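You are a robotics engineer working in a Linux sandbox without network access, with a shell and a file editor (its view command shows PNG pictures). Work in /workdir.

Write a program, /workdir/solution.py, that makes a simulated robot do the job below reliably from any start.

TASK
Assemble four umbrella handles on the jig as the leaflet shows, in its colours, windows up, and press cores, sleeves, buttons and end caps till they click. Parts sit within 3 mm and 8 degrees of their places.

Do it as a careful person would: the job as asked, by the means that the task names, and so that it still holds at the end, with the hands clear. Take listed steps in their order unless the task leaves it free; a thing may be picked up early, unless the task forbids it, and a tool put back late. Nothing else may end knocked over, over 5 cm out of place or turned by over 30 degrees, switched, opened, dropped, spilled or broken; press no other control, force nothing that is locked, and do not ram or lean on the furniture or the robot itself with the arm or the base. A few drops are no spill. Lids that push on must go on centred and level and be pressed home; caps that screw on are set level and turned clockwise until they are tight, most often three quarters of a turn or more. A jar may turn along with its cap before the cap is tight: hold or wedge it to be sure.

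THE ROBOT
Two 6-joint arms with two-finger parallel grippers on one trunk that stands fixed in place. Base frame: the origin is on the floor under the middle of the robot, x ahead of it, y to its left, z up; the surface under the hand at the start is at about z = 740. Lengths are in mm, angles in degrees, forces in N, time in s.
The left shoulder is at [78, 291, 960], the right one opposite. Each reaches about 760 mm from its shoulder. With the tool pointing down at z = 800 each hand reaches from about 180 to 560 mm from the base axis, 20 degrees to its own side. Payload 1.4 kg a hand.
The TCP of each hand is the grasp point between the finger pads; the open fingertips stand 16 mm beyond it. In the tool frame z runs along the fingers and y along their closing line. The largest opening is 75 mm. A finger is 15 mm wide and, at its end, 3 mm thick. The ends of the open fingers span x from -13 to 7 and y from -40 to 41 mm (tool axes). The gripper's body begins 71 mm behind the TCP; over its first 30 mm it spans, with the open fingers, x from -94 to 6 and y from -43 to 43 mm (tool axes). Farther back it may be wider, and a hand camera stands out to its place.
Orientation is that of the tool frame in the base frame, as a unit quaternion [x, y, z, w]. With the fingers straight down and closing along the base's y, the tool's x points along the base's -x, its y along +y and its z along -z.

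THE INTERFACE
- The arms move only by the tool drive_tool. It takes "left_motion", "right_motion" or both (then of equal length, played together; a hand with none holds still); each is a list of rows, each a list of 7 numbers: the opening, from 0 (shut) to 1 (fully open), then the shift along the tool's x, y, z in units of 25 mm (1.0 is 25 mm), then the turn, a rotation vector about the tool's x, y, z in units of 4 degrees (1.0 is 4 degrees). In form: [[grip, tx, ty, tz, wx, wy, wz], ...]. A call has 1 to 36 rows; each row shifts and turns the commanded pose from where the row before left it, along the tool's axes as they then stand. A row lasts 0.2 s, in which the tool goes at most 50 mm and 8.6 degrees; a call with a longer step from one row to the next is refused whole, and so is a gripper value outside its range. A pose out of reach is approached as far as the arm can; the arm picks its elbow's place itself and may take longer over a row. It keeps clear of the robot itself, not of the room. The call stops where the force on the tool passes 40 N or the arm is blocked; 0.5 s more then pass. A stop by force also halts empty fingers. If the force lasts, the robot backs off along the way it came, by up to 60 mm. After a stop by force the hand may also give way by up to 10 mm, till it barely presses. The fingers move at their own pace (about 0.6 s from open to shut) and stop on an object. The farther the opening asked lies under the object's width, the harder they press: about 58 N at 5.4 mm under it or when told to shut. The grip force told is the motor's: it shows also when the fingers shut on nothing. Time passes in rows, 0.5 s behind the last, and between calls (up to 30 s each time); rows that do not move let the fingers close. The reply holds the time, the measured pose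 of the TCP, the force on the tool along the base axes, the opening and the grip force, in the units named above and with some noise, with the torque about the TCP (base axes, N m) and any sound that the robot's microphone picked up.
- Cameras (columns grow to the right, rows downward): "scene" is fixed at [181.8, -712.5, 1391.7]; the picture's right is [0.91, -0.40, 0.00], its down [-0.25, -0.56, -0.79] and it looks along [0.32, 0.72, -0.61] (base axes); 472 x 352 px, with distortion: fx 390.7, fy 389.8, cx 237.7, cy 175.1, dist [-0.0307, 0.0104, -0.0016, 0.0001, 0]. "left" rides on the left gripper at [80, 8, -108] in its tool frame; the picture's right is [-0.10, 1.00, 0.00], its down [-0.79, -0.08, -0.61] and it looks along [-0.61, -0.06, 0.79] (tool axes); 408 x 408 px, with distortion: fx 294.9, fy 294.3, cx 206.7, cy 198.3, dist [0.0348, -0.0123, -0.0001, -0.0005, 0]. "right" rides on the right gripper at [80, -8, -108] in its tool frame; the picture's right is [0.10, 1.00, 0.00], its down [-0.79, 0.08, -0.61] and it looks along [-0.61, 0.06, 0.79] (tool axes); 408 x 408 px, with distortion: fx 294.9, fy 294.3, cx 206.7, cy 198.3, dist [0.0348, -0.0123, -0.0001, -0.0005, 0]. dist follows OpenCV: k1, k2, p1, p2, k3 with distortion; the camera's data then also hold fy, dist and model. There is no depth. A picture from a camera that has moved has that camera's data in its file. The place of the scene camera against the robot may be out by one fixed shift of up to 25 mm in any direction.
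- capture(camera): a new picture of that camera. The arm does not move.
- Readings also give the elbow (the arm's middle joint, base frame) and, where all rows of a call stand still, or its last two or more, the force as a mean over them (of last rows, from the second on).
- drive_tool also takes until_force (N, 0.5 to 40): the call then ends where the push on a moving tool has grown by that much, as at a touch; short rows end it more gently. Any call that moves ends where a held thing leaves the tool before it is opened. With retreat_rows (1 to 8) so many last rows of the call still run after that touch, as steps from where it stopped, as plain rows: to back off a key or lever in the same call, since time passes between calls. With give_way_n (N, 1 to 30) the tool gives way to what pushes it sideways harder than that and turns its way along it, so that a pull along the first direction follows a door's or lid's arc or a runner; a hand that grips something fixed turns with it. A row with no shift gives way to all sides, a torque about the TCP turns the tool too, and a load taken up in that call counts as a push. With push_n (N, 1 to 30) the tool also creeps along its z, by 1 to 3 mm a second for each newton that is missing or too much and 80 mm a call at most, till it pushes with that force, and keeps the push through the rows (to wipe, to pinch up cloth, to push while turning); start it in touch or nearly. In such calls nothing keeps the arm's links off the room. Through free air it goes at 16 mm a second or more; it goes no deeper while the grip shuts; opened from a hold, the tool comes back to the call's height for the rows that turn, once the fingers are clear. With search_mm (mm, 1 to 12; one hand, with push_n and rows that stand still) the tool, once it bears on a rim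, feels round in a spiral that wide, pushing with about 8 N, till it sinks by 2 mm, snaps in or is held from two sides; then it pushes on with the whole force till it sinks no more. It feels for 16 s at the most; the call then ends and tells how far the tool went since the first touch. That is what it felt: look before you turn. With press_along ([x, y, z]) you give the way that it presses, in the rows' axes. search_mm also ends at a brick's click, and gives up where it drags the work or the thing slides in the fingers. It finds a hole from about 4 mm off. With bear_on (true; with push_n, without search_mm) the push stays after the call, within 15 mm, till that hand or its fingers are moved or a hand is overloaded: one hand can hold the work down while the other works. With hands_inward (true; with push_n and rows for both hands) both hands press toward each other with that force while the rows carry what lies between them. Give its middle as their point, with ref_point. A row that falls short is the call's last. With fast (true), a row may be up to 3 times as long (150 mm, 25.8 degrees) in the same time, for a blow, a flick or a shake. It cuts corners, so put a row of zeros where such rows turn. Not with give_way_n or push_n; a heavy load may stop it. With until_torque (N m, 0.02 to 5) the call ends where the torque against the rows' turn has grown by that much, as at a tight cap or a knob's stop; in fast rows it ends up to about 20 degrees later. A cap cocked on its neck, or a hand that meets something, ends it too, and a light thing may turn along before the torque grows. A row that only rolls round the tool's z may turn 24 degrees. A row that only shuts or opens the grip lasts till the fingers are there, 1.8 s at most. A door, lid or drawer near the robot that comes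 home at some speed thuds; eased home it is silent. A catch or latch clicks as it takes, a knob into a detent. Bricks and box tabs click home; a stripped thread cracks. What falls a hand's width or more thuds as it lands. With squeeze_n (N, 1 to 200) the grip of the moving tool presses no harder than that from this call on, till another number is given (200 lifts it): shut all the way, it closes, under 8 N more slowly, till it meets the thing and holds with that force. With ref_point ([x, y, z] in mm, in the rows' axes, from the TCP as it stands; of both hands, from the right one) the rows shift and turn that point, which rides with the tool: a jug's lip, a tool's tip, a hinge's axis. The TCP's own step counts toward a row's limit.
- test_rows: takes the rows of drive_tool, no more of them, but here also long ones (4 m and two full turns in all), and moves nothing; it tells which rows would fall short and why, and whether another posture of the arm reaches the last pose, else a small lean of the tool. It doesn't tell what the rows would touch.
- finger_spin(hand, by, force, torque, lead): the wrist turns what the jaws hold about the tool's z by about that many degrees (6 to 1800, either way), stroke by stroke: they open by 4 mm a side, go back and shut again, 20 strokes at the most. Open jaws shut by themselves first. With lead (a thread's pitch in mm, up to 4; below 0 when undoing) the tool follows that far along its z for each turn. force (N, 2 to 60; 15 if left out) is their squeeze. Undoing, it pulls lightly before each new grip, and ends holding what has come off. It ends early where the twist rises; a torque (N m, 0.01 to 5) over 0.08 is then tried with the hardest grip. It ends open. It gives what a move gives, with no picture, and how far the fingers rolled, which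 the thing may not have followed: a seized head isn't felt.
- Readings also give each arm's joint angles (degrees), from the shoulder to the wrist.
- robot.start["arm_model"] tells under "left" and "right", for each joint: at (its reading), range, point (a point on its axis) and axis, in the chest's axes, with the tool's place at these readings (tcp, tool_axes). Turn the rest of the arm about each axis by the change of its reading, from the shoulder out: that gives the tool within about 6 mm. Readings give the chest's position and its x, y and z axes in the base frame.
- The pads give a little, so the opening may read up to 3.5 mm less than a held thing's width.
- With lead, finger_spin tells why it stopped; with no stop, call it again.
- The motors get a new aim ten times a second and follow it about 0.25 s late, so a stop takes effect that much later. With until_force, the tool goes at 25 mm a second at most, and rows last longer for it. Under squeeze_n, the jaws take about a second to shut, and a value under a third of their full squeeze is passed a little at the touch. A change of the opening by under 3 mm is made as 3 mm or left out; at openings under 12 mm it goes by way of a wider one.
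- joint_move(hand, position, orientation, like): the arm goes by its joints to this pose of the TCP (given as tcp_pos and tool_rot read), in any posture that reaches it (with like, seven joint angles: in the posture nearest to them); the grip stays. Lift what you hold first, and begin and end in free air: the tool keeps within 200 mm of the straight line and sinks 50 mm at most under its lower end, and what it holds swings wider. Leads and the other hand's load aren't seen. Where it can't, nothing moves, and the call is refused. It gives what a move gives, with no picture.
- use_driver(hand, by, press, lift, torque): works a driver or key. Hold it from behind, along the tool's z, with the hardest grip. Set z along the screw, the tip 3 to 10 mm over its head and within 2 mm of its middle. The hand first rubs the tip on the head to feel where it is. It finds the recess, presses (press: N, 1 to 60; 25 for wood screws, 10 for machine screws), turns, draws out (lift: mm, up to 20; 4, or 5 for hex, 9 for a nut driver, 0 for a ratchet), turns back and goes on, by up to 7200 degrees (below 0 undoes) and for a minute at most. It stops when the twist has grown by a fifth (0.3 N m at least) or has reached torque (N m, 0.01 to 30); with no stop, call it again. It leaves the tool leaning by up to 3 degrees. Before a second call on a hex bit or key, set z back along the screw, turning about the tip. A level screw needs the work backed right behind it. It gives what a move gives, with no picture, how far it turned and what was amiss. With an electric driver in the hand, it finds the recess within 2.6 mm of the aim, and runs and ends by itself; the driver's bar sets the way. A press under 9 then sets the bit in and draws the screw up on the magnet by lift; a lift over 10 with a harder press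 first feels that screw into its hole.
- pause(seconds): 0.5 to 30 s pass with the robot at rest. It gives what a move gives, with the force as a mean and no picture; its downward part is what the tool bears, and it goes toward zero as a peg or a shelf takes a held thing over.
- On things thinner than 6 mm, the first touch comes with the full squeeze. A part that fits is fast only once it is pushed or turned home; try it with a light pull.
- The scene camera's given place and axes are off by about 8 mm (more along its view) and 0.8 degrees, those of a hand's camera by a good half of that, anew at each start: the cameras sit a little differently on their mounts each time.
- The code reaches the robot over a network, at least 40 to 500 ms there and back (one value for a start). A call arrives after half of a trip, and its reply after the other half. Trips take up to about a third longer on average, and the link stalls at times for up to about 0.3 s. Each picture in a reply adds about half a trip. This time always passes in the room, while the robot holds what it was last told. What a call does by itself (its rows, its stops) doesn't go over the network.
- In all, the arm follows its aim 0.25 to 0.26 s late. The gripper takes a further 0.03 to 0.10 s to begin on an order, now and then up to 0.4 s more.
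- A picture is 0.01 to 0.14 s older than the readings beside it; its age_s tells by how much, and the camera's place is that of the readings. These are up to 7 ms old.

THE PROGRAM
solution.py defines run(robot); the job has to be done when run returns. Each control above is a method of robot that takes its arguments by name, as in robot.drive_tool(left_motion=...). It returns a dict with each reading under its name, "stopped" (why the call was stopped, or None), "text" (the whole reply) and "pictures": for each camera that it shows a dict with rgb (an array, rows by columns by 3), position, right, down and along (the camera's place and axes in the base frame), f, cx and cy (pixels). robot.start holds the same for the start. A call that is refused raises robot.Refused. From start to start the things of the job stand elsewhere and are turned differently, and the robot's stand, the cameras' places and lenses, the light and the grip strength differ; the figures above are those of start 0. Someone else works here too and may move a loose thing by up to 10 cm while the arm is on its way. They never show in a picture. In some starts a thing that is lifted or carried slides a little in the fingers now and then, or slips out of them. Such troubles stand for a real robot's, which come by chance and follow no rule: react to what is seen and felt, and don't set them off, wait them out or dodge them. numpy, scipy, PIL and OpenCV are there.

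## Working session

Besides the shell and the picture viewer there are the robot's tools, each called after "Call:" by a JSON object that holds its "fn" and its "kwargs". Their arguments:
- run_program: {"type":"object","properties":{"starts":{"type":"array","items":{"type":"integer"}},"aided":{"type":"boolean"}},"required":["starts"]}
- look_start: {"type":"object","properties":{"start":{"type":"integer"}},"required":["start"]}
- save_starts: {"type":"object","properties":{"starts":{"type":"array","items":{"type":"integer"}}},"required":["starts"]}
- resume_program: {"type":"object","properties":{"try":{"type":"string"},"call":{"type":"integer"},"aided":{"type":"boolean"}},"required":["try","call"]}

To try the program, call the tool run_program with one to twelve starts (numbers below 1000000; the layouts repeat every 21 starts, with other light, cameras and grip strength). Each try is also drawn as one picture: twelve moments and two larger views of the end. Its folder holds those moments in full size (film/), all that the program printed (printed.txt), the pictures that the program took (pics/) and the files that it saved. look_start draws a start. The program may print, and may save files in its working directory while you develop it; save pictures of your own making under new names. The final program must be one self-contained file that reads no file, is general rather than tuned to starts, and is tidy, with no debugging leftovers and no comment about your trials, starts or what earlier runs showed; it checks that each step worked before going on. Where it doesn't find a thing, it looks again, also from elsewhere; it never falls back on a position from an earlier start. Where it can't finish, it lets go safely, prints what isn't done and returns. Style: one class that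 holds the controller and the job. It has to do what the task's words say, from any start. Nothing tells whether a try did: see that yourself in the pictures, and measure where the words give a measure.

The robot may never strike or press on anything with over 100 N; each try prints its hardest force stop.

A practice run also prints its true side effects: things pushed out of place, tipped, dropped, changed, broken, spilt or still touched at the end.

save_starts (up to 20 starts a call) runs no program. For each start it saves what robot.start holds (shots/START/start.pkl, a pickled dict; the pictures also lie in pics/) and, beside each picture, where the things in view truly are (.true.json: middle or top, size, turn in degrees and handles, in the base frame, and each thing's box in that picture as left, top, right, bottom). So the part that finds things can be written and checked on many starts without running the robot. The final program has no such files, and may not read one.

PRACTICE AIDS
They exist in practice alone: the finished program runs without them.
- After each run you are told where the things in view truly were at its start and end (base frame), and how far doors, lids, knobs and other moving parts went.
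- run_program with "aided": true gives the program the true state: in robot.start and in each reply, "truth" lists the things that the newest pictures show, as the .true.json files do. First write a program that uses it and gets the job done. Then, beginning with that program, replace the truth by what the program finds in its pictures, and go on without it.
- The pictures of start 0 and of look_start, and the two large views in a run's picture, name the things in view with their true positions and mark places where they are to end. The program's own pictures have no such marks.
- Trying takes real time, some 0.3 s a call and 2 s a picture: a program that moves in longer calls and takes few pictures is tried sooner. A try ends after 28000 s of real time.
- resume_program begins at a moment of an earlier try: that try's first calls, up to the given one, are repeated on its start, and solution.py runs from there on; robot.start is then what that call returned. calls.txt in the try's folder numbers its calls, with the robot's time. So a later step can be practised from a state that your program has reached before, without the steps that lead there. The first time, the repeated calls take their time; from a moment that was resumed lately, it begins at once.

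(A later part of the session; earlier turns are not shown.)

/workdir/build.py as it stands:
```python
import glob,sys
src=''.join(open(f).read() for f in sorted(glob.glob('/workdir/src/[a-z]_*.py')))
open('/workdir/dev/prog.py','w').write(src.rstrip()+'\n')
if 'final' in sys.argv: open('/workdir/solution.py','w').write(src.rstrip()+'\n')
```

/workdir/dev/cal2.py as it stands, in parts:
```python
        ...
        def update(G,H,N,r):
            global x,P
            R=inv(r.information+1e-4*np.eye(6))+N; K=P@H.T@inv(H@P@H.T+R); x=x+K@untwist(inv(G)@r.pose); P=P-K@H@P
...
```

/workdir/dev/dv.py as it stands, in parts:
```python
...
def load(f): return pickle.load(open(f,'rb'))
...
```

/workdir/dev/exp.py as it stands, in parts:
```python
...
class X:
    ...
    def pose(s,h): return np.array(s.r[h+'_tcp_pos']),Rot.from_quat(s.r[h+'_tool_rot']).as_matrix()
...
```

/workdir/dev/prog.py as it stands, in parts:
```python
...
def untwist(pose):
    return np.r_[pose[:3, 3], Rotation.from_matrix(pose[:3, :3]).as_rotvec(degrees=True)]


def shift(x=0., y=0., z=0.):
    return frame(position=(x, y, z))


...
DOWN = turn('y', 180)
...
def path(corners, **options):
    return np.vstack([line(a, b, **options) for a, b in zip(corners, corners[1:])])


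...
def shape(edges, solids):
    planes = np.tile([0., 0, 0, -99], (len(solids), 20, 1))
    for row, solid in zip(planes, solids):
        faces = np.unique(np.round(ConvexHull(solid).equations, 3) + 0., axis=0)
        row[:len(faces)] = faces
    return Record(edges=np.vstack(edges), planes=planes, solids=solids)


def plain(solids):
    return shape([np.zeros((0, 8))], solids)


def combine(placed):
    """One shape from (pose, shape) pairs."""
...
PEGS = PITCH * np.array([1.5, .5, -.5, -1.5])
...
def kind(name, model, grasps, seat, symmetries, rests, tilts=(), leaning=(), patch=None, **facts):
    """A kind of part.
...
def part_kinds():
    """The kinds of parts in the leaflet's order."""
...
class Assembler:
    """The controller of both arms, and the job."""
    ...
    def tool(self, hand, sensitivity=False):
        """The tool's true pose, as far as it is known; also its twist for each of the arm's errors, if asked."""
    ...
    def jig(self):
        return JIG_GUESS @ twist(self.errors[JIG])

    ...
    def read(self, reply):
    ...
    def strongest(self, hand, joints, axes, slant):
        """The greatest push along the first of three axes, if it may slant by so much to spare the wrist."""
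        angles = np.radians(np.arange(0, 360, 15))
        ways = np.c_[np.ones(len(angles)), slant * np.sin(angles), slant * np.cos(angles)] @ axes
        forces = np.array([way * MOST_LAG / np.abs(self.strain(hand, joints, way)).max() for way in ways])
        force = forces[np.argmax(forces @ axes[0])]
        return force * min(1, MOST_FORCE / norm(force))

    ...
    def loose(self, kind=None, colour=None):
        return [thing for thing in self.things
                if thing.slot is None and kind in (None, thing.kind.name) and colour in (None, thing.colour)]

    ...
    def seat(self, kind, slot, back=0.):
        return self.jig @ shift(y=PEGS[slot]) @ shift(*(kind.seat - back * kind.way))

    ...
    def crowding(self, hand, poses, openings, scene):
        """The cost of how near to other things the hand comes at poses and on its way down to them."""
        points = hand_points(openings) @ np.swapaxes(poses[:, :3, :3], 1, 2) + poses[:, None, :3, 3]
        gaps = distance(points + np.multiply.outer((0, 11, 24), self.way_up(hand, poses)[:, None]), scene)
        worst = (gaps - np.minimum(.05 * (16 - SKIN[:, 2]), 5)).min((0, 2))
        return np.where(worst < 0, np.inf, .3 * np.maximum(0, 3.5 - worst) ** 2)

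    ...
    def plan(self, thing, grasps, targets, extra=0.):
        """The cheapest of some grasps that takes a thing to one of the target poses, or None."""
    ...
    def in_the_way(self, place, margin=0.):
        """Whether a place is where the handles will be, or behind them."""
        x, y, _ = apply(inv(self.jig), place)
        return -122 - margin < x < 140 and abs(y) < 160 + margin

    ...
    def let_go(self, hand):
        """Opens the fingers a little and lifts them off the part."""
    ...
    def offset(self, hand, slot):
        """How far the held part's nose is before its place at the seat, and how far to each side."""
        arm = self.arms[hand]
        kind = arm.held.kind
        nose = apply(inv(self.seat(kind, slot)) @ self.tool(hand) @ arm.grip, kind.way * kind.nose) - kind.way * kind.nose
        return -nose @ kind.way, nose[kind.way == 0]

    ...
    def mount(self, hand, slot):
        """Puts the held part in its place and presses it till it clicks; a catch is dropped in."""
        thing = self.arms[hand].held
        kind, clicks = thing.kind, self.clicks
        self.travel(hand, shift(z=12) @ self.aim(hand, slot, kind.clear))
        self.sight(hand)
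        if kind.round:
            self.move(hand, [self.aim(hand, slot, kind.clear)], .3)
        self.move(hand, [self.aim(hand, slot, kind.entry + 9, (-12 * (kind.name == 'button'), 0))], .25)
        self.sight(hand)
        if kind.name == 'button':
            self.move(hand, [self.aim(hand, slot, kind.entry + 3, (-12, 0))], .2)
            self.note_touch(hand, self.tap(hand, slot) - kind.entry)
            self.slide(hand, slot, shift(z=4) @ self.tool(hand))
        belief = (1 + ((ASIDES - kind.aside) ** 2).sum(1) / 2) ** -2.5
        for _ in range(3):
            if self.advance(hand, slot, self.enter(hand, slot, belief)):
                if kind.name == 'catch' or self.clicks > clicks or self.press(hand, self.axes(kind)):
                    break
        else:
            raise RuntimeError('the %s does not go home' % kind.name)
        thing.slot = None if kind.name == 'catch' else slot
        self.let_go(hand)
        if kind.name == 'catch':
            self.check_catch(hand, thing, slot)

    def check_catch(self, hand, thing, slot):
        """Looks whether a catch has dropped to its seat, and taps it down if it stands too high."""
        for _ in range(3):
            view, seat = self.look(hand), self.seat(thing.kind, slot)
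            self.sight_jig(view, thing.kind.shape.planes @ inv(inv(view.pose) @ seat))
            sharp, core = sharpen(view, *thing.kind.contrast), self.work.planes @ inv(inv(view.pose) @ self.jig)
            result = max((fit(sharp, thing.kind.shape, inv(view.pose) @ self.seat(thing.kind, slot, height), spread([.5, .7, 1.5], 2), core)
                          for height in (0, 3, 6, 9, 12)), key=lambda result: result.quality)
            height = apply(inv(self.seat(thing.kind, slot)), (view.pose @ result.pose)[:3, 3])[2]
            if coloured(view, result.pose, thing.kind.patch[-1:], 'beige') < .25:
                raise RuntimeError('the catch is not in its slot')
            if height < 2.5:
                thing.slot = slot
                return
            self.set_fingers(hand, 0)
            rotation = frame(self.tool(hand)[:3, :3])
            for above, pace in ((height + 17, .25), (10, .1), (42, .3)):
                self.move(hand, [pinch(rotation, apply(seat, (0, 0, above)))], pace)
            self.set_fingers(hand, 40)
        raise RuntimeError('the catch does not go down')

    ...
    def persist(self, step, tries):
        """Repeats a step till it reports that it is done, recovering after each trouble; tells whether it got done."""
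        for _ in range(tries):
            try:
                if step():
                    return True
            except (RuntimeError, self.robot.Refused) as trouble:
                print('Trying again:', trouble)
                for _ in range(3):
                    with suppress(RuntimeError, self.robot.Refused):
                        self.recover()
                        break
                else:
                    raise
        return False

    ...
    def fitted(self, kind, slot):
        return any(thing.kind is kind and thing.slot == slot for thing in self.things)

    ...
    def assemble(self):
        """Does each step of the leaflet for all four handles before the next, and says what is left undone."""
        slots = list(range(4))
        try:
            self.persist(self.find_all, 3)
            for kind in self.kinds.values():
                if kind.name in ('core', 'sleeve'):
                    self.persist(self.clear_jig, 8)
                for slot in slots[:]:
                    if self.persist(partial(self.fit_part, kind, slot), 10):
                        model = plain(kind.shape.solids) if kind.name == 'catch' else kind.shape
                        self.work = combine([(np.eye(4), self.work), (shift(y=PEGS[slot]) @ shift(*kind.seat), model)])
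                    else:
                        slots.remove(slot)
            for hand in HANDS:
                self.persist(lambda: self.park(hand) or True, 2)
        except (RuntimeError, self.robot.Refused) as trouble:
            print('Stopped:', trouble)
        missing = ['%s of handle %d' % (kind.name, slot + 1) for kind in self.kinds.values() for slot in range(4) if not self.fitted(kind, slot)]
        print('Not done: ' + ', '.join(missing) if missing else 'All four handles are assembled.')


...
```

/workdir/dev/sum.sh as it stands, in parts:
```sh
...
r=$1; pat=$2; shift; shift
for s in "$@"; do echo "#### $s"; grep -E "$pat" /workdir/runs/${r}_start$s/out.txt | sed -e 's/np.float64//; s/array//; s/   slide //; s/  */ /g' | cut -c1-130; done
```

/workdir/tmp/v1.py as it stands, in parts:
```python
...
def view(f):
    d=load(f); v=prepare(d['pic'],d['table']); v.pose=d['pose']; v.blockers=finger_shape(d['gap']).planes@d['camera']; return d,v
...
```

```bash
cd /workdir && cp -r src src_ctx6 && cat runs/021_start2/pics/004_left.json | head -c 900; echo; python - <<'E'
import re
def sub(f,a,b,n=1):
    s=open(f).read(); assert s.count(a)>=1,(f,a); open(f,'w').write(s.replace(a,b) if n==0 else s.replace(a,b,n))
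sub('src/g_plan.py',"return np.where(worst < 0, np.inf, .3 * np.maximum(0, 3.5 - worst) ** 2)","return np.where(worst < -2, np.inf, .3 * np.maximum(0, 3.5 - worst) ** 2 + 6 * np.maximum(0, -worst))")
sub('src/i_job.py',"""                    if self.persist(partial(self.fit_part, kind, slot), 10):
                        model = plain(kind.shape.solids) if kind.name == 'catch' else kind.shape
                        self.work = combine([(np.eye(4), self.work), (shift(y=PEGS[slot]) @ shift(*kind.seat), model)])
                    else:
                        slots.remove(slot)
""","""                    if not self.persist(partial(self.fit_part, kind, slot), 10):
                        slots.remove(slot)
""")
sub('src/h_handle.py',"""        thing.slot = None if kind.name == 'catch' else slot
        self.let_go(hand)
        if kind.name == 'catch':
            self.check_catch(hand, thing, slot)
""","""        if kind.name != 'catch':
            self.note_fitted(thing, slot)
        self.let_go(hand)
        if kind.name == 'catch':
            self.check_catch(hand, thing, slot)
            self.note_fitted(thing, slot)

    def note_fitted(self, thing, slot):
        thing.slot, model = slot, plain(thing.kind.shape.solids) if thing.kind.name == 'catch' else thing.kind.shape
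        self.work = combine([(np.eye(4), self.work), (shift(y=PEGS[slot]) @ shift(*thing.kind.seat), model)])
""")
sub('src/h_handle.py',"""            if height < 2.5:
                thing.slot = slot
                return
""","""            if height < 2.5:
                return
""")
E
cat > dev/ex.py <<'E'
import sys;sys.path.insert(0,'/workdir/dev')
from dv import *
import traceback,resource
def quiet(): sys.stdout=open('out.txt','w',buffering=1)
class Proxy:
    """counts calls, keeps truth"""
    def __init__(s,r): s.r=r; s.n=0; s.start=r.start; s.Refused=r.Refused; s.truth=r.start.get('truth') or []; s.t=0
    def __getattr__(s,k):
        f=getattr(s.r,k)
        def g(**a):
            s.n+=1; r=f(**a); s.t=r.get('time_s',s.t)
            if k=='capture': s.truth=r.get('truth') or []
            else:
                ex=[l for l in r['text'].split('\n') if l and not l.startswith(('time_s','left_','right_','chest','truth','right joints allow','left joints allow','stops so far','head pan'))]
                if ex: print('   [%d] REPLY'%s.n,' | '.join(ex)[:200])
            return r
        return g
def pd(P): return '(%.0f %.0f %.0f) yaw %.0f tilt %.0f'%(*P[:3,3],np.degrees(np.arctan2(P[1,0],P[0,0])),np.degrees(np.arccos(np.clip(P[2,2],-1,1))))
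def td(t): return '%s %s %s s%.2f'%(t.colour,t.kind.name,pd(t.pose),t.score)
class X(Assembler):
    def __init__(s,robot):
        quiet(); s.last=None; Assembler.__init__(s,Proxy(robot)); pickle.dump(robot.start,open('start.pkl','wb')); s.resumed=False; s.slot=0
    def save(s,name):
        d={k:v for k,v in s.__dict__.items() if k not in('robot','reply','last','view')}; d['_n']=s.robot.n
        pickle.dump(d,open('state_%04d.pkl'%s.robot.n,'wb')); print('== %s  call %d t %.0f cpu %.0f MB %d'%(name,s.robot.n,s.robot.t,time.process_time(),resource.getrusage(0).ru_maxrss//1024))
    @classmethod
    def restore(cls,robot,f):
        quiet(); s=cls.__new__(cls); s.last=None; d=load(f); s.robot=Proxy(robot); s.robot.n=d.pop('_n'); s.__dict__.update(d); s.resumed=True
        K=part_kinds()
        for k in K: s.kinds[k].__dict__.update(K[k].__dict__)
        return s
    def keep(s,name,**k):
        v=s.view; a=s.arms[v.hand]
        pickle.dump(dict(tag=name,n=v.n,h=v.hand,gap=v.gap,c=v.command,q=v.joints,truth=s.robot.truth,pose=v.pose,camera=a.camera,jig=s.jig,grip=a.grip if a.held else None,held=a.held and a.held.kind.name,table=a.table.copy(),**k),open('looks.pkl','ab'))
    def near(s,th,r=45):
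        T=sorted([t for t in s.robot.truth if t['name'].endswith(th.kind.name)],key=lambda t:norm(t['centre']-th.pose[:3,3]))
        return ' | true %s (%.0f %.0f %.0f) yaw %s tilt %s'%(T[0]['name'],*T[0]['centre'],T[0].get('yaw'),T[0].get('tilt')) if T and norm(T[0]['centre']-th.pose[:3,3])<r else ' | no truth near'
    def off(s,h):
        a=s.arms[h]; o=s.offset(h,s.slot); return '%.1f (%.1f %.1f) r%s'%(o[0],*o[1],np.round(untwist(inv(s.jig)@s.tool(h)@a.grip)[3:],1))
    # ---- logged steps
    def look(s,h):
        s.view=Assembler.look(s,h); s.view.n=s.robot.n; s.keep('look'); return s.view
    def find_all(s):
        if s.resumed: return True
        r=Assembler.find_all(s); print('FIND_ALL',r); return r
    def clear_jig(s):
        if any(s.in_the_way(t.pose[:3,3]) for t in s.loose('catch')+s.loose('button')): s.save('clear')
        return Assembler.clear_jig(s)
    def fit_part(s,kind,slot):
        if not s.fitted(kind,slot): s.slot=slot; s.save('%s %d'%(kind.name,slot))
        return Assembler.fit_part(s,kind,slot)
    def recover(s):
        print('   in',' < '.join(f.name for f in traceback.extract_tb(sys.exc_info()[2])[::-1] if 'prog.py' in f.filename),'call',s.robot.n); Assembler.recover(s)
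    def find_jig(s,v):
        r=Assembler.find_jig(s,v); print('   find_jig',v.hand,r,'Q %.2f'%(s.last.quality if s.last else 0),pd(s.jig)); return r
    def take_stock(s,views):
        pickle.dump(dict(calls=[v.n for v in views],errors=s.errors,doubt=s.doubt,arms={h:(a.camera,a.table) for h,a in s.arms.items()}),open('survey_%04d.pkl'%s.robot.n,'wb'))
        Assembler.take_stock(s,views); print('STOCK call',s.robot.n,'fixtures',[('tray '+pd(f.pose)) if len(f.shape.edges) else np.round(f.shape.solids[0].mean(0)).tolist() for f in s.fixtures])
        for t in s.loose(): print('     ',td(t))
    def inspect(s,th):
        r=Assembler.inspect(s,th); print('  inspect[%d] %s -> %s'%(s.robot.n,td(th),pd(r.pose)+' s%.2f'%r.score+s.near(r) if r else 'NONE'+s.near(th,130))); return r
    def shift_aside(s,th,slot,direct=None):
        print('  stage? %s direct %s'%(td(th),direct and '%s %.1f'%(direct.hand,direct.cost))); r=Assembler.shift_aside(s,th,slot,direct)
        if r: print('  STAGED',td(th),'call',s.robot.n)
        return r
    def pick(s,th,plan,exact):
        print('  pick[%d] %s cost %.1f w %.1f open %.1f'%(s.robot.n,plan.hand,plan.cost,plan.width,plan.opening),np.round(untwist(plan.grasp@DOWN),1),'tool',np.round(untwist(plan.start@plan.grasp@DOWN)[3:])); Assembler.pick(s,th,plan,exact)
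    def mount(s,h,slot):
        print('  mount[%d]'%s.robot.n); th=s.arms[h].held; Assembler.mount(s,h,slot); print('  MOUNTED',th.kind.name,slot,'clicks',s.clicks)
    def enter(s,h,slot,b):
        r=Assembler.enter(s,h,slot,b); print('  entered[%d]'%s.robot.n,r); return r
    def settle(s,h,*a,**k):
        n=s.robot.n; r=Assembler.settle(s,h,*a,**k); print('   settle %.2f in %d'%(r,s.robot.n-n)); return r
    def press(s,h,d):
        p=s.tool(h)[:3,3]; r=Assembler.press(s,h,d); print('  press[%d]'%s.robot.n,r,'at',s.force,'of %.1f'%norm(s.strongest(h,s.arms[h].joints,d,0)),s.tool(h)[:3,3]-p); return r
    def slide(s,h,slot,goal):
        o=s.off(h); r=Assembler.slide(s,h,slot,goal); print('   slide',o,'->',s.off(h)); return r
    def nudge(s,h,*a): Assembler.nudge(s,h,*a); print('   nudge',a[1:],s.off(h) if s.arms[h].held else '')
    def note_touch(s,h,e): print('   touch %.2f'%e); Assembler.note_touch(s,h,e)
    def locate(s,th,v):
        P=th.pose; q=Assembler.locate(s,th,v); print('   locate[%d] %s Q %.2f'%(v.n,th.kind.name,q),untwist(inv(P)@th.pose),s.near(th)); s.keep('loc',kind=th.kind.name,thing=th.pose); return q
    def check_grip(s,v):
        a=s.arms[v.hand]; P=a.first_grip; q=Assembler.check_grip(s,v); print('   grip[%d] gap %.1f Q %.2f'%(v.n,a.gap,q),untwist(inv(P)@a.grip),'' if P is a.first_grip else 'SLID'); s.keep('grip'); return q
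    def sight_jig(s,v,b=None):
        P=inv(v.pose)@s.jig; s.last=None; r=Assembler.sight_jig(s,v,b); print('   jig[%d]'%v.n,r,'Q %.2f'%(s.last.quality if s.last else 0),untwist(inv(P)@inv(v.pose)@s.jig)); s.keep('jig'); return r
    def check_catch(s,h,th,slot):
        try: Assembler.check_catch(s,h,th,slot)
        finally: print('  catch check[%d]'%s.robot.n,s.near(Record(kind=th.kind,pose=s.seat(th.kind,slot))))
def go(robot,resume=None,cls=X):
    s=cls.restore(robot,resume) if resume else cls(robot)
    try: s.assemble(); s.save('end')
    except Exception: traceback.print_exc(file=sys.stdout)
E
cat > solution.py <<'E'
import sys;sys.path.insert(0,'/workdir/dev')
from ex import *
def run(robot): go(robot)
E
python build.py && python -c "
import sys;sys.path.insert(0,'dev')
import ex"; python -m pyflakes dev/prog.py 2>&1 | head
```

```text
{"position": [214.8, 224.2, 1055.0], "right": [0.5397, 0.8415, -0.0235], "down": [0.7575, -0.4732, 0.4497], "along": [0.3673, -0.2605, -0.8928], "f": 294.9, "cx": 206.7, "cy": 198.3, "fy": 294.3, "dist": [0.0348, -0.0123, -0.0001, -0.0005, 0], "model": "radial", "age_s": 0.034}
python3.13: No module named pyflakes
```

```bash
cd /workdir && timeout 500 python dev/mock.py 0; tail -30 tmp/mock/out.txt | cut -c1-200
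```

```text
      white cap (346 -118 761) yaw 158 tilt 0 s0.51
      white cap (668 -15 762) yaw 103 tilt 1 s0.50
      white cap (377 -29 760) yaw 12 tilt 2 s0.40
      white cap (317 -164 760) yaw 82 tilt 1 s0.38
      beige catch (284 86 752) yaw 22 tilt 2 s0.52
      white button (273 -201 745) yaw 179 tilt 88 s0.65
== core 3  call 1944 t 2971 cpu 209 MB 252
STOCK call 1991 fixtures []
      white cap (302 100 759) yaw 18 tilt 1 s0.48
      white cap (284 51 760) yaw 29 tilt 2 s0.40
      white cap (284 -5 761) yaw 53 tilt 0 s0.34
      white button (234 -143 745) yaw -164 tilt 88 s0.65
== core 3  call 1991 t 3042 cpu 214 MB 252
STOCK call 2038 fixtures []
      white cap (267 -8 762) yaw 72 tilt 0 s0.53
      white cap (608 65 761) yaw 66 tilt 1 s0.52
      white cap (322 -82 760) yaw 163 tilt 0 s0.52
      white cap (417 -1 761) yaw -79 tilt 2 s0.50
      beige catch (255 55 752) yaw -161 tilt 4 s0.40
      white button (258 -173 745) yaw -175 tilt 88 s0.66
== core 3  call 2038 t 3113 cpu 218 MB 252
STOCK call 2085 fixtures []
      white cap (269 -6 764) yaw 52 tilt 1 s0.44
      white cap (304 92 760) yaw 59 tilt 2 s0.39
      white cap (257 -33 759) yaw -6 tilt 0 s0.30
      white button (223 -132 745) yaw -160 tilt 88 s0.65
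      black button (191 -543 748) yaw -134 tilt 89 s0.79
Not done: core of handle 1, core of handle 2, core of handle 3, core of handle 4, catch of handle 1, catch of handle 2, catch of handle 3, catch of handle 4, sleeve of handle 1, sleeve of handle 2, sl
== end  call 2086 t 3187 cpu 222 MB 252
mock time 3187.3999999993625 MB 252
```

Call:
{"fn": "run_program", "kwargs": {"starts": [0,2,3,5,13,14], "aided": true}}

```text
start 0: the program ran to its end; ended at 4778 s after 3719 calls; force stops 4, the hardest at 40 N; side effects: none; picture: runs/022_start0/film.png
truly, at the start (base frame, mm): beige catch middle [616.0, 19.0, 753.0], turned 52.0 degrees; beige catch middle [355.0, -44.0, 753.0], turned -135.0 degrees; beige catch middle [635.0, -330.0, 753.0], turned -26.0 degrees; beige catch middle [497.0, 8.0, 761.0], turned 150.0 degrees; sprung core middle [351.0, -144.0, 767.0], turned 177.0 degrees; sprung core middle [348.0, -206.0, 767.0], turned 177.0 degrees; sprung core middle [345.0, -268.0, 767.0], turned 177.0 degrees; sprung core middle [341.0, -330.0, 767.0], turned 177.0 degrees; black grip sleeve middle [336.0, 396.0, 770.0], turned 167.0 degrees; blue grip sleeve middle [363.0, 517.0, 770.0], turned 167.0 degrees; pink grip sleeve middle [349.0, 456.0, 770.0], turned 167.0 degrees; teal grip sleeve middle [322.0, 335.0, 770.0], turned 167.0 degrees; red button middle [415.0, -322.0, 744.0], turned -58.0 degrees; white button middle [357.0, -4.0, 744.0], turned 171.0 degrees; black button middle [412.0, -166.0, 744.0], turned 124.0 degrees; yellow button middle [431.0, 58.0, 744.0], turned -56.0 degrees
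truly, at the end (base frame, mm):

start 2: the program ran to its end; ended at 2750 s after 1649 calls; force stops 0; side effects: none; picture: runs/022_start2/film.png
truly, at the start (base frame, mm): beige catch middle [322.0, 145.0, 753.0], turned 174.0 degrees; beige catch middle [459.0, 314.0, 753.0], turned -30.0 degrees; beige catch middle [357.0, -399.0, 753.0], turned -108.0 degrees; beige catch middle [276.0, -138.0, 753.0], turned 50.0 degrees; sprung core middle [359.0, -97.0, 767.0], turned 180.0 degrees; sprung core middle [359.0, -159.0, 767.0], turned -180.0 degrees; sprung core middle [359.0, -221.0, 767.0], turned 180.0 degrees; sprung core middle [359.0, -283.0, 767.0], turned 180.0 degrees; black grip sleeve middle [356.0, 423.0, 770.0], turned -173.0 degrees; blue grip sleeve middle [340.0, 546.0, 770.0], turned -173.0 degrees; pink grip sleeve middle [348.0, 484.0, 770.0], turned -173.0 degrees; teal grip sleeve middle [364.0, 362.0, 770.0], turned -173.0 degrees; red button middle [455.0, -147.0, 748.0], turned -66.0 degrees; white button middle [425.0, -346.0, 744.0], turned 71.0 degrees; black button middle [310.0, -46.0, 744.0], turned -22.0 degrees; yellow button middle [275.0, -289.0, 744.0], turned 82.0 degrees
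truly, at the end (base frame, mm): black grip sleeve middle [468.0, 240.0, 782.0], turned 131.0 degrees; blue grip sleeve middle [468.0, 160.0, 782.0], turned 124.0 degrees; pink grip sleeve middle [468.0, 80.0, 782.0], turned 170.0 degrees; teal grip sleeve middle [468.0, 0.0, 782.0], turned 112.0 degrees; red button middle [494.0, 239.0, 803.0], turned 0.0 degrees; white button middle [495.0, 161.0, 803.0], turned 179.0 degrees; black button middle [494.0, 79.0, 803.0], turned 0.0 degrees; yellow button middle [495.0, 1.0, 803.0], turned -180.0 degrees; end cap middle [425.0, 240.0, 782.0], turned -94.0 degrees; end cap middle [425.0, 160.0, 782.0], turned -94.0 degrees; end cap middle [425.0, 0.0, 782.0], turned -93.0 degrees; end cap middle [425.0, 80.0, 782.0], turned -166.0 degrees; sleeve holder middle [354.0, 454.0, 747.0], turned -83.0 degrees; core holder middle [360.0, -190.0, 750.0], turned -90.0 degrees; cap holder middle [567.0, 420.0, 749.0], turned -75.0 degrees; ring holder middle [505.0, -188.0, 751.0], turned -96.0 degrees

start 3: the program ran to its end; ended at 1600 s after 1168 calls; force stops 0; side effects: none; picture: runs/022_start3/film.png
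truly, at the start (base frame, mm): beige catch middle [382.0, -437.0, 753.0], turned -85.0 degrees; beige catch middle [486.0, -165.0, 753.0], turned 92.0 degrees; beige catch middle [287.0, -27.0, 753.0], turned 81.0 degrees; beige catch middle [378.0, -124.0, 753.0], turned 81.0 degrees; sprung core middle [309.0, -106.0, 767.0], turned 175.0 degrees; sprung core middle [303.0, -168.0, 767.0], turned 175.0 degrees; sprung core middle [297.0, -230.0, 767.0], turned 175.0 degrees; sprung core middle [291.0, -291.0, 767.0], turned 175.0 degrees; black grip sleeve middle [277.0, 247.0, 770.0], turned -178.0 degrees; blue grip sleeve middle [273.0, 371.0, 770.0], turned -178.0 degrees; pink grip sleeve middle [275.0, 309.0, 770.0], turned -178.0 degrees; teal grip sleeve middle [279.0, 185.0, 770.0], turned -178.0 degrees; red button middle [440.0, -94.0, 752.0], turned -6.0 degrees; white button middle [525.0, -135.0, 744.0], turned 97.0 degrees; black button middle [211.0, -330.0, 744.0], turned 62.0 degrees; yellow button middle [511.0, -423.0, 744.0], turned 164.0 degrees
truly, at the end (base frame, mm): beige catch middle [443.0, 139.0, 786.0], turned -180.0 degrees; beige catch middle [444.0, -101.0, 786.0], turned 180.0 degrees; sprung core middle [433.0, -100.0, 782.0], turned -92.0 degrees; black grip sleeve middle [418.0, 140.0, 782.0], turned -93.0 degrees; blue grip sleeve middle [418.0, 60.0, 782.0], turned 97.0 degrees; pink grip sleeve middle [418.0, -20.0, 782.0], turned 93.0 degrees; teal grip sleeve middle [418.0, -100.0, 782.0], turned -92.0 degrees; red button middle [444.0, 139.0, 803.0], turned -1.0 degrees; white button middle [444.0, 61.0, 803.0], turned -179.0 degrees; black button middle [211.0, -330.0, 744.0], turned 62.0 degrees; yellow button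 middle [511.0, -423.0, 744.0], turned 164.0 degrees; end cap middle [539.0, 231.0, 770.0], turned -142.0 degrees; end cap middle [545.0, 170.0, 770.0], turned -142.0 degrees; core holder middle [301.0, -199.0, 750.0], turned -95.0 degrees; ring holder middle [420.0, -290.0, 751.0], turned -90.0 degrees; sleeve holder middle [278.0, 278.0, 747.0], turned -88.0 degrees

start 5: the program ran to its end; ended at 3826 s after 2755 calls; force stops 0; side effects: none; picture: runs/022_start5/film.png
truly, at the start (base frame, mm): beige catch middle [516.0, -522.0, 753.0], turned 135.0 degrees; beige catch middle [381.0, 54.0, 753.0], turned -46.0 degrees; beige catch middle [278.0, -174.0, 753.0], turned -102.0 degrees; beige catch middle [283.0, -345.0, 753.0], turned -145.0 degrees; sprung core middle [359.0, -197.0, 767.0], turned 180.0 degrees; sprung core middle [359.0, -259.0, 767.0], turned -180.0 degrees; sprung core middle [359.0, -321.0, 767.0], turned 180.0 degrees; sprung core middle [359.0, -383.0, 767.0], turned 180.0 degrees; black grip sleeve middle [346.0, 309.0, 770.0], turned 175.0 degrees; blue grip sleeve middle [356.0, 433.0, 770.0], turned 175.0 degrees; pink grip sleeve middle [351.0, 371.0, 770.0], turned 175.0 degrees; teal grip sleeve middle [341.0, 248.0, 770.0], turned 175.0 degrees; red button middle [477.0, -400.0, 754.0], turned -56.0 degrees; white button middle [320.0, -132.0, 744.0], turned -139.0 degrees; black button middle [256.0, -261.0, 744.0], turned -48.0 degrees; yellow button middle [566.0, -299.0, 744.0], turned -36.0 degrees
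truly, at the end (base frame, mm):

start 13: the program ran to its end; ended at 1851 s after 1059 calls; force stops 1, the hardest at 40 N; side effects: none; picture: runs/022_start13/film.png
truly, at the start (base frame, mm): beige catch middle [231.0, -44.0, 753.0], turned 32.0 degrees; beige catch middle [275.0, 136.0, 753.0], turned -75.0 degrees; beige catch middle [451.0, 58.0, 761.0], turned -86.0 degrees; beige catch middle [376.0, -72.0, 753.0], turned -36.0 degrees; sprung core middle [306.0, -176.0, 767.0], turned 178.0 degrees; sprung core middle [304.0, -238.0, 767.0], turned 178.0 degrees; sprung core middle [302.0, -300.0, 767.0], turned 178.0 degrees; sprung core middle [299.0, -362.0, 767.0], turned 178.0 degrees; black grip sleeve middle [258.0, 292.0, 770.0], turned 175.0 degrees; blue grip sleeve middle [268.0, 415.0, 770.0], turned 175.0 degrees; pink grip sleeve middle [263.0, 353.0, 770.0], turned 175.0 degrees; teal grip sleeve middle [253.0, 230.0, 770.0], turned 175.0 degrees; red button middle [293.0, -417.0, 744.0], turned -84.0 degrees; white button middle [281.0, -91.0, 744.0], turned -91.0 degrees; black button middle [516.0, -312.0, 744.0], turned -38.0 degrees; yellow button middle [446.0, 140.0, 752.0], turned -21.0 degrees
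truly, at the end (base frame, mm): beige catch middle [445.0, 191.0, 786.0], turned 0.0 degrees; sprung core middle [433.0, 190.0, 782.0], turned 90.0 degrees; sprung core middle [433.0, 110.0, 782.0], turned -90.0 degrees; sprung core middle [433.0, 30.0, 782.0], turned -90.0 degrees; sprung core middle [433.0, -50.0, 782.0], turned -90.0 degrees; black grip sleeve middle [258.0, 292.0, 770.0], turned 175.0 degrees; blue grip sleeve middle [268.0, 415.0, 770.0], turned 175.0 degrees; pink grip sleeve middle [263.0, 353.0, 770.0], turned 175.0 degrees; teal grip sleeve middle [253.0, 230.0, 770.0], turned 175.0 degrees; red button middle [293.0, -417.0, 744.0], turned -84.0 degrees; black button middle [516.0, -312.0, 744.0], turned -38.0 degrees; end cap middle [490.0, 335.0, 770.0], turned -120.0 degrees; end cap middle [462.0, 390.0, 770.0], turned -120.0 degrees; end cap middle [518.0, 279.0, 770.0], turned -120.0 degrees; sleeve holder middle [263.0, 322.0, 747.0], turned -95.0 degrees; core holder middle [304.0, -274.0, 750.0], turned -92.0 degrees

start 14: the program ran to its end; ended at 5968 s after 3836 calls; force stops 0; side effects: none; picture: runs/022_start14/film.png
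truly, at the start (base frame, mm): beige catch middle [501.0, -457.0, 753.0], turned -132.0 degrees; beige catch middle [274.0, -188.0, 753.0], turned 144.0 degrees; beige catch middle [587.0, -23.0, 753.0], turned 151.0 degrees; beige catch middle [395.0, -16.0, 753.0], turned 77.0 degrees; sprung core middle [367.0, -150.0, 767.0], turned 176.0 degrees; sprung core middle [362.0, -212.0, 767.0], turned 176.0 degrees; sprung core middle [357.0, -274.0, 767.0], turned 176.0 degrees; sprung core middle [352.0, -336.0, 767.0], turned 176.0 degrees; black grip sleeve middle [362.0, 336.0, 770.0], turned 176.0 degrees; blue grip sleeve middle [371.0, 459.0, 770.0], turned 176.0 degrees; pink grip sleeve middle [367.0, 397.0, 770.0], turned 176.0 degrees; teal grip sleeve middle [358.0, 274.0, 770.0], turned 176.0 degrees; red button middle [526.0, -234.0, 746.0], turned 94.0 degrees; white button middle [279.0, -372.0, 744.0], turned -108.0 degrees; black button middle [559.0, -261.0, 744.0], turned -175.0 degrees; yellow button middle [380.0, -94.0, 744.0], turned 138.0 degrees
truly, at the end (base frame, mm): beige catch middle [493.0, 191.0, 786.0], turned -180.0 degrees; sprung core middle [483.0, 190.0, 782.0], turned 91.0 degrees; blue grip sleeve middle [468.0, 110.0, 782.0], turned 150.0 degrees; pink grip sleeve middle [468.0, 30.0, 782.0], turned -115.0 degrees; teal grip sleeve middle [468.0, -50.0, 782.0], turned -93.0 degrees; red button middle [526.0, -234.0, 746.0], turned 94.0 degrees; white button middle [495.0, 109.0, 803.0], turned 0.0 degrees; black button middle [494.0, 29.0, 803.0], turned -178.0 degrees; yellow button middle [493.0, -51.0, 803.0], turned 180.0 degrees; end cap middle [295.0, 42.0, 747.0], turned 83.0 degrees; end cap middle [317.0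, 9.0, 747.0], turned 141.0 degrees; end cap middle [425.0, 110.0, 782.0], turned -92.0 degrees; sleeve holder middle [378.0, 368.0, 747.0], turned -90.0 degrees; core holder middle [361.0, -243.0, 750.0], turned -94.0 degrees; ring holder middle [470.0, -252.0, 751.0], turned -91.0 degrees; cap holder middle [518.0, 411.0, 749.0], turned -77.0 degrees
```

```bash
cd /workdir; for s in 0 2 3 5 13 14; do echo "#### $s"; grep -E "^==|Trying|^   in |Stopped|Not done|All four|Error|FIND_ALL" runs/022_start$s/out.txt | sed -e 's/  call/ c/; s/ t .*//; s/Trying again: /!/; s/^   in /@/; s/ < persist//' | tr '\n' ';' | cut -c1-2300; echo; done
```

```text
#### 0
FIND_ALL True;== clear c 76;== core 0 c 128;== core 0 c 133;== core 0 c 137;== core 0 c 160;== core 1 c 209;== core 2 c 267;== core 3 c 362;== core 3 c 367;== catch 0 c 492;== catch 1 c 550;== catch 2 c 607;== catch 3 c 650;== catch 3 c 655;== catch 3 c 706;== catch 3 c 753;== catch 3 c 804;== catch 3 c 855;== catch 3 c 906;== catch 3 c 953;== catch 3 c 1001;== catch 3 c 1048;== clear c 1099;== sleeve 0 c 1104;== sleeve 1 c 1159;== sleeve 2 c 1207;== button 0 c 1253;== button 0 c 1275;!the button does not go home;@mount < fit_part call 1392;== button 0 c 1402;!the button does not go home;@mount < fit_part call 1519;== button 0 c 1529;!the button does not go home;@mount < fit_part call 1678;== button 0 c 1689;!the button does not go home;@mount < fit_part call 1813;== button 0 c 1824;!the button does not go home;@mount < fit_part call 1969;== button 0 c 1981;!the button does not go home;@mount < fit_part call 2102;== button 0 c 2114;!the button does not go home;@mount < fit_part call 2236;== button 0 c 2247;!the button does not go home;@mount < fit_part call 2378;== button 0 c 2389;!the button does not go home;@mount <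 fit_part call 2526;== button 1 c 2537;!the arm met something on its way;@move < pick < fit_part call 2603;== button 1 c 2606;!the fingers missed the button;@pick < fit_part call 2626;== button 1 c 2628;!the fingers missed the button;@pick < fit_part call 2646;== button 1 c 2648;!the button does not go in;@enter < mount < fit_part call 2749;== button 1 c 2759;!the button does not go home;@mount < fit_part call 2878;== button 1 c 2888;!the button does not go in;@enter < mount < fit_part call 2990;== button 1 c 3002;!the fingers do not get round the button;@pick < fit_part call 3019;== button 1 c 3021;!the fingers missed the button;@pick < fit_part call 3034;== button 1 c 3036;!the button does not go home;@mount < fit_part call 3161;== button 1 c 3171;!the button does not go home;@mount < fit_part call 3293;== button 2 c 3303;!the button does not go in;@enter < mount < fit_part call 3404;== button 2 c 3416;!the button does not go home;@mount < fit_part call 3535;== button 2 c 3545;== cap 2 c 3667;Not done: catch of handle 4, sleeve of handle 4, button of handle 1, button of handle 2, button of handle 4, cap of handle 1, cap of handle 2, cap of handl

#### 2
FIND_ALL True;== core 0 c 83;== core 1 c 150;== core 1 c 155;== core 1 c 176;== core 2 c 231;== core 3 c 288;== catch 0 c 377;== catch 1 c 441;== catch 2 c 481;== catch 3 c 540;== sleeve 0 c 576;== sleeve 1 c 622;== sleeve 2 c 673;== sleeve 3 c 718;== button 0 c 777;== button 0 c 800;!the button does not go home;@mount < fit_part call 919;== button 0 c 930;== button 1 c 980;== button 1 c 1003;== button 2 c 1042;== button 3 c 1095;!the button does not go in;@enter < mount < fit_part call 1231;== button 3 c 1242;!the button does not go in;@enter < mount < fit_part call 1346;== button 3 c 1356;== cap 0 c 1410;== cap 1 c 1505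;== cap 2 c 1553;== cap 3 c 1605;All four handles are assembled.;== end c 1649;

#### 3
FIND_ALL True;== clear c 78;== core 0 c 152;== core 1 c 202;== core 1 c 207;== core 2 c 247;== core 3 c 284;== catch 0 c 378;!the catch is not where it was seen;@pick < fit_part call 385;== catch 0 c 387;== catch 1 c 429;== catch 2 c 472;== catch 2 c 494;== catch 3 c 536;== catch 3 c 560;== sleeve 0 c 595;== sleeve 1 c 641;== sleeve 2 c 691;== sleeve 3 c 740;== button 0 c 797;== button 1 c 844;== button 2 c 892;!the arm met something on its way;@move < travel < look_at < inspect < fit_part call 896;== button 2 c 898;!the arm met something on its way;@move < travel < look_at < inspect < fit_part call 951;== button 2 c 953;!the arm met something on its way;@move < travel < look_at < inspect < fit_part call 1010;== button 2 c 1012;!it found no way there; nothing moved;@take_command < travel < park < sweep < survey < fit_part call 1014;== button 2 c 1016;!it found no way there; nothing moved;@take_command < travel < park < sweep < survey < fit_part call 1018;== button 2 c 1020;!it found no way there; nothing moved;@take_command < travel < park < sweep < survey < fit_part call 1022;== button 2 c 1024;!it found no way there; nothing moved;@take_command < travel < park < sweep < survey < fit_part call 1026;== button 2 c 1028;!it found no way there; nothing moved;@take_command < travel < park < sweep < survey < fit_part call 1030;== button 2 c 1032;!it found no way there; nothing moved;@take_command < travel < park < sweep < survey < fit_part call 1034;== button 2 c 1036;!it found no way there; nothing moved;@take_command < travel < park < sweep < survey < fit_part call 1038;== button 3 c 1040;!it found no way there; nothing moved;@take_command < travel < look_at < inspect < fit_part call 1042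;== button 3 c 1044;!it found no way there; nothing moved;@take_command < travel < park < sweep < survey < fit_part call 1046;== button 3 c 1048;!it found no way there; nothing moved;@take_command < travel < park < sweep < survey < fit_part call 1050;== button 3 c 1052;!it found no way there; nothing moved;@take_command < travel < park < sweep < survey < fit_part call 1054;== button 3 c 1056;!it found no way there; nothing moved;@take_command < travel < park < sweep < survey < fit_part call 1058;== button 3 c 1060;!it found no way there; nothing moved;@take_command < travel < par

#### 5
FIND_ALL True;== core 0 c 75;== core 0 c 80;== core 1 c 143;!the core is not where it was seen;@pick < fit_part call 149;== core 1 c 151;== core 2 c 238;== core 3 c 282;== catch 0 c 379;== catch 1 c 415;== catch 2 c 449;== catch 3 c 482;== sleeve 0 c 523;== sleeve 1 c 570;== sleeve 2 c 624;== sleeve 3 c 662;== button 0 c 716;!the fingers do not get round the button;@pick < shift_aside < fit_part call 733;== button 0 c 735;!the fingers do not get round the button;@pick < shift_aside < fit_part call 751;== button 0 c 753;== button 0 c 779;== button 1 c 824;!the fingers missed the button;@pick < fit_part call 842;== button 1 c 844;!the fingers missed the button;@pick < fit_part call 862;== button 1 c 864;== button 1 c 885;!the fingers do not get round the button;@pick < shift_aside < fit_part call 902;== button 1 c 904;== button 1 c 931;!the arm met something on its way;@move < travel < pick < fit_part call 936;== button 1 c 938;!the button does not go in;@enter < mount < fit_part call 1085;== button 1 c 1095;!the button does not go home;@mount < fit_part call 1220;== button 1 c 1230;!the fingers missed the button;@pick < fit_part call 1248;== button 1 c 1250;!the button does not go home;@mount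 < fit_part call 1369;== button 2 c 1381;== button 2 c 1409;!the button does not go in;@enter < mount < fit_part call 1568;== button 2 c 1579;!the button does not go home;@mount < fit_part call 1729;== button 2 c 1741;!a pose is out of reach;@route < move < enter < mount < fit_part call 1769;== button 2 c 1781;!the arm met something on its way;@step < settle < pick < fit_part call 1793;== button 2 c 1795;== button 2 c 1822;!the button does not go in;@enter < mount < fit_part call 1922;== button 2 c 1932;== button 3 c 1979;!the button does not go in;@enter < mount < fit_part call 2076;== button 3 c 2087;!the button does not go in;@enter < mount < fit_part call 2191;== button 3 c 2201;!the button does not go home;@mount < fit_part call 2334;== button 3 c 2345;!the button does not go in;@enter < mount < fit_part call 2451;== button 3 c 2462;!a pose is out of reach;@route < move < let_go < mount < fit_part call 2515;== cap 0 c 2517;== cap 2 c 2596;== cap 3 c 2639;Not done: button of handle 2, cap of handle 2;== end c 2755;

#### 13
FIND_ALL False;FIND_ALL True;== clear c 143;== core 0 c 215;== core 1 c 296;== core 1 c 322;== core 2 c 372;== core 3 c 423;== catch 0 c 468;== catch 1 c 507;== catch 2 c 549;!the fingers missed the catch;@pick < fit_part call 567;== catch 2 c 569;== catch 2 c 573;== catch 3 c 609;!the arm met something on its way;@move < travel < put_down < shift_aside < fit_part call 676;== catch 3 c 689;== sleeve 0 c 732;!the arm met something on its way;@move < travel < look_at < inspect < fit_part call 735;== sleeve 0 c 737;!the arm met something on its way;@move < travel < look_at < inspect < fit_part call 793;== sleeve 0 c 795;!the arm met something on its way;@move < travel < look_at < inspect < fit_part call 847;== sleeve 0 c 849;!it found no way there; nothing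 moved;@take_command < travel < park < sweep < survey < fit_part call 851;== sleeve 0 c 853;!it found no way there; nothing moved;@take_command < travel < park < sweep < survey < fit_part call 855;== sleeve 0 c 857;!it found no way there; nothing moved;@take_command < travel < park < sweep < survey < fit_part call 859;== sleeve 0 c 861;!it found no way there; nothing moved;@take_command < travel < park < sweep < survey < fit_part call 863;== sleeve 0 c 865;!it found no way there; nothing moved;@take_command < travel < park < sweep < survey < fit_part call 867;== sleeve 0 c 869;!it found no way there; nothing moved;@take_command < travel < park < sweep < survey < fit_part call 871;== sleeve 0 c 873;!the arm met something on its way;@move < travel < look_at < inspect < fit_part call 929;== sleeve 1 c 931;!it found no way there; nothing moved;@take_command < travel < look_at < inspect < fit_part call 933;== sleeve 1 c 935;!it found no way there; nothing moved;@take_command < travel < park < sweep < survey < fit_part call 937;== sleeve 1 c 939;!it found no way there; nothing moved;@take_command < travel < park < sweep < survey < fit_part call 941;== sleeve 1 c 943;!it found no way there; nothing moved;@take_command < travel < park < sweep < survey < fit_part call 945;== sleeve 1 c 947;!it found no way there; nothing moved;@take_command < travel < park < sweep < survey < fit_part call 949;== sleeve 1 c 951;!it found no way there; nothing moved;@take_command < travel < park < sweep < survey < fit_part call 953;== slee

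#### 14
FIND_ALL True;== clear c 79;== core 0 c 106;== core 1 c 154;== core 1 c 159;== core 2 c 207;== core 3 c 254;== catch 0 c 345;!the fingers do not get round the catch;@pick < fit_part call 362;== catch 0 c 364;!the fingers do not get round the catch;@pick < fit_part call 380;== catch 0 c 382;== catch 1 c 433;== catch 2 c 519;== catch 3 c 587;== sleeve 0 c 650;!the fingers do not get round the sleeve;@pick < fit_part call 667;== sleeve 0 c 669;!the fingers do not get round the sleeve;@pick < fit_part call 685;== sleeve 0 c 687;!the sleeve does not go in;@enter < mount < fit_part call 791;== sleeve 0 c 802;!the fingers do not get round the sleeve;@pick < fit_part call 820;== sleeve 0 c 822;== sleeve 0 c 827;== sleeve 0 c 879;== sleeve 0 c 930;== sleeve 0 c 981;!the sleeve does not go home;@mount < fit_part call 1142;== sleeve 0 c 1152;!the sleeve does not go in;@enter < mount < fit_part call 1250;== sleeve 1 c 1260;== sleeve 2 c 1391;== sleeve 3 c 1506;!the fingers do not get round the sleeve;@pick < fit_part call 1522;== sleeve 3 c 1524;== button 1 c 1641;== button 2 c 1740;!the button does not go in;@enter < mount < fit_part call 1877;== button 2 c 1888;!the button does not go in;@enter < mount < fit_part call 1991;== button 2 c 2002;== button 3 c 2073;== cap 1 c 2122;!the cap does not go in;@enter < mount < fit_part call 2227;== cap 1 c 2239;== cap 2 c 2330;!the fingers do not get round the cap;@pick < fit_part call 2346;== cap 2 c 2348;!the cap does not go in;@enter < mount < fit_part call 2452;== cap 2 c 2464;!the cap does not go in;@enter < mount < fit_part call 2565;== cap 2 c 2577;!the cap does not go in;@enter < mount < fit_part call 2678;== cap 2 c 2688;!the fingers do not get round the cap;@pick < fit_part call 2705;== cap 2 c 2707;!the cap does not go in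;@enter < mount < fit_part call 2810;== cap 2 c 2822;!the fingers do not get round the cap;@pick < fit_part call 2840;== cap 2 c 2842;!the cap does not go in;@enter < mount < fit_part call 2942;== cap 2 c 2952;!the cap does not go in;@enter < mount < fit_part call 3056;== cap 2 c 3067;!the cap does not go in;@enter < mount < fit_part call 3171;== cap 3 c 3181;!the cap does not go in;@enter < mount < fit_part call 3285;== cap 3 c 3296;!the cap does not go in;@enter < mount < fit_part call 3396;== cap 3 c
```

View /workdir/runs/022_start2/film.png

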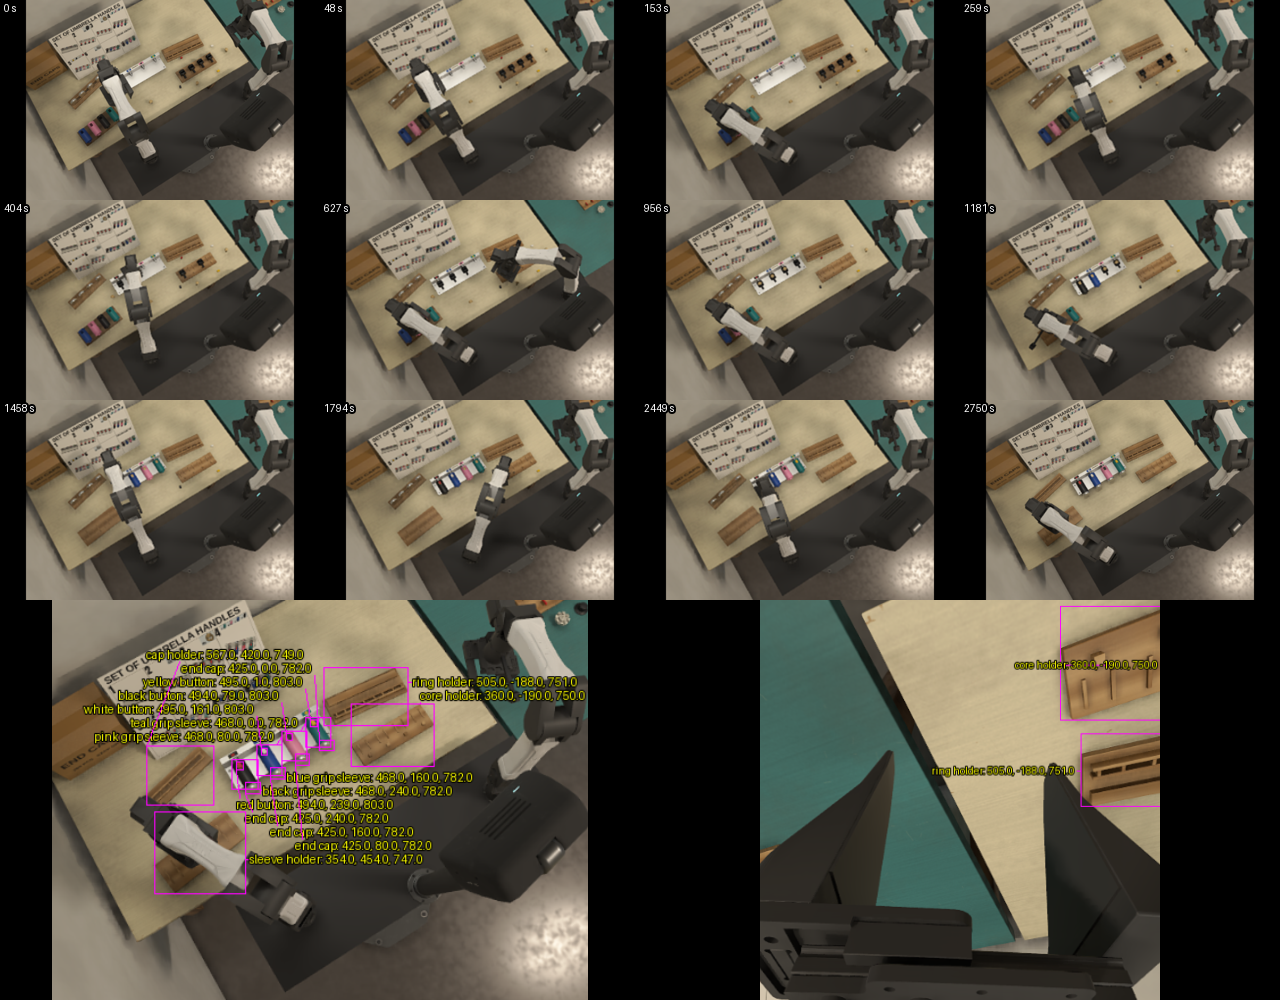

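```bash
cd /workdir && python - <<'E'
import os,glob,re
for s in (0,2,3,5,13,14):
    R=f'runs/022_start{s}/'; t0=os.path.getmtime(R+'start.pkl')
    L=[l for l in open(R+'out.txt') if l.startswith('==')]
    info={int(re.search(r'call (\d+)',l)[1]):re.search(r't (\d+) cpu (\d+) MB (\d+)',l).groups() for l in L}
    F=sorted(glob.glob(R+'state_*')); 
    print(s,'pics',len(glob.glob(R+'pics/*.png')),'start',round(t0-os.path.getmtime('runs/022_start0/start.pkl')),[(int(f[-8:-4]),int(os.path.getmtime(f)-t0),*info[int(f[-8:-4])]) for f in F[::len(F)//5]+F[-1:]])
E
cat runs/022_start2/calls.txt | awk '{print $4}' | sort | uniq -c
```

```text
0 pics 781 start 0 [(76, 161, '138', '14', '287'), (550, 1266, '852', '55', '287'), (1001, 2022, '1495', '115', '287'), (1689, 3426, '2331', '150', '287'), (2759, 5748, '3622', '193', '287'), (3719, 7846, '4778', '227', '287'), (3719, 7846, '4778', '227', '287')]
2 pics 341 start 0 [(83, 203, '190', '14', '295'), (288, 788, '538', '23', '295'), (576, 1418, '1014', '44', '295'), (800, 2056, '1391', '55', '295'), (1095, 2754, '1850', '65', '295'), (1553, 4256, '2598', '82', '295'), (1649, 4589, '2750', '86', '295')]
3 pics 305 start -17 [(78, 171, '135', '18', '295'), (560, 1202, '876', '55', '295'), (1020, 2141, '1486', '78', '295'), (1068, 2174, '1523', '79', '295'), (1116, 2209, '1561', '81', '295'), (1168, 2244, '1600', '81', '295')]
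5 pics 478 start -20 [(75, 176, '142', '16', '287'), (482, 1020, '700', '41', '296'), (824, 1715, '1168', '60', '296'), (1250, 2641, '1767', '91', '296'), (1979, 4582, '2736', '118', '296'), (2755, 6570, '3826', '149', '296')]
13 pics 312 start -17 [(143, 347, '311', '26', '295'), (573, 1379, '1066', '45', '295'), (865, 1959, '1595', '74', '295'), (959, 2093, '1738', '82', '295'), (999, 2131, '1783', '83', '295'), (1039, 2171, '1828', '83', '295'), (1059, 2190, '1851', '83', '295')]
14 pics 666 start -17 [(79, 169, '143', '17', '294'), (519, 1121, '807', '47', '296'), (981, 2155, '1543', '86', '296'), (2073, 5380, '3214', '131', '296'), (2842, 7350, '4389', '170', '296'), (3674, 10326, '5714', '211', '296'), (3836, 10731, '5968', '219', '296')]
    338 capture
   1309 drive_tool
      2 joint_move
```

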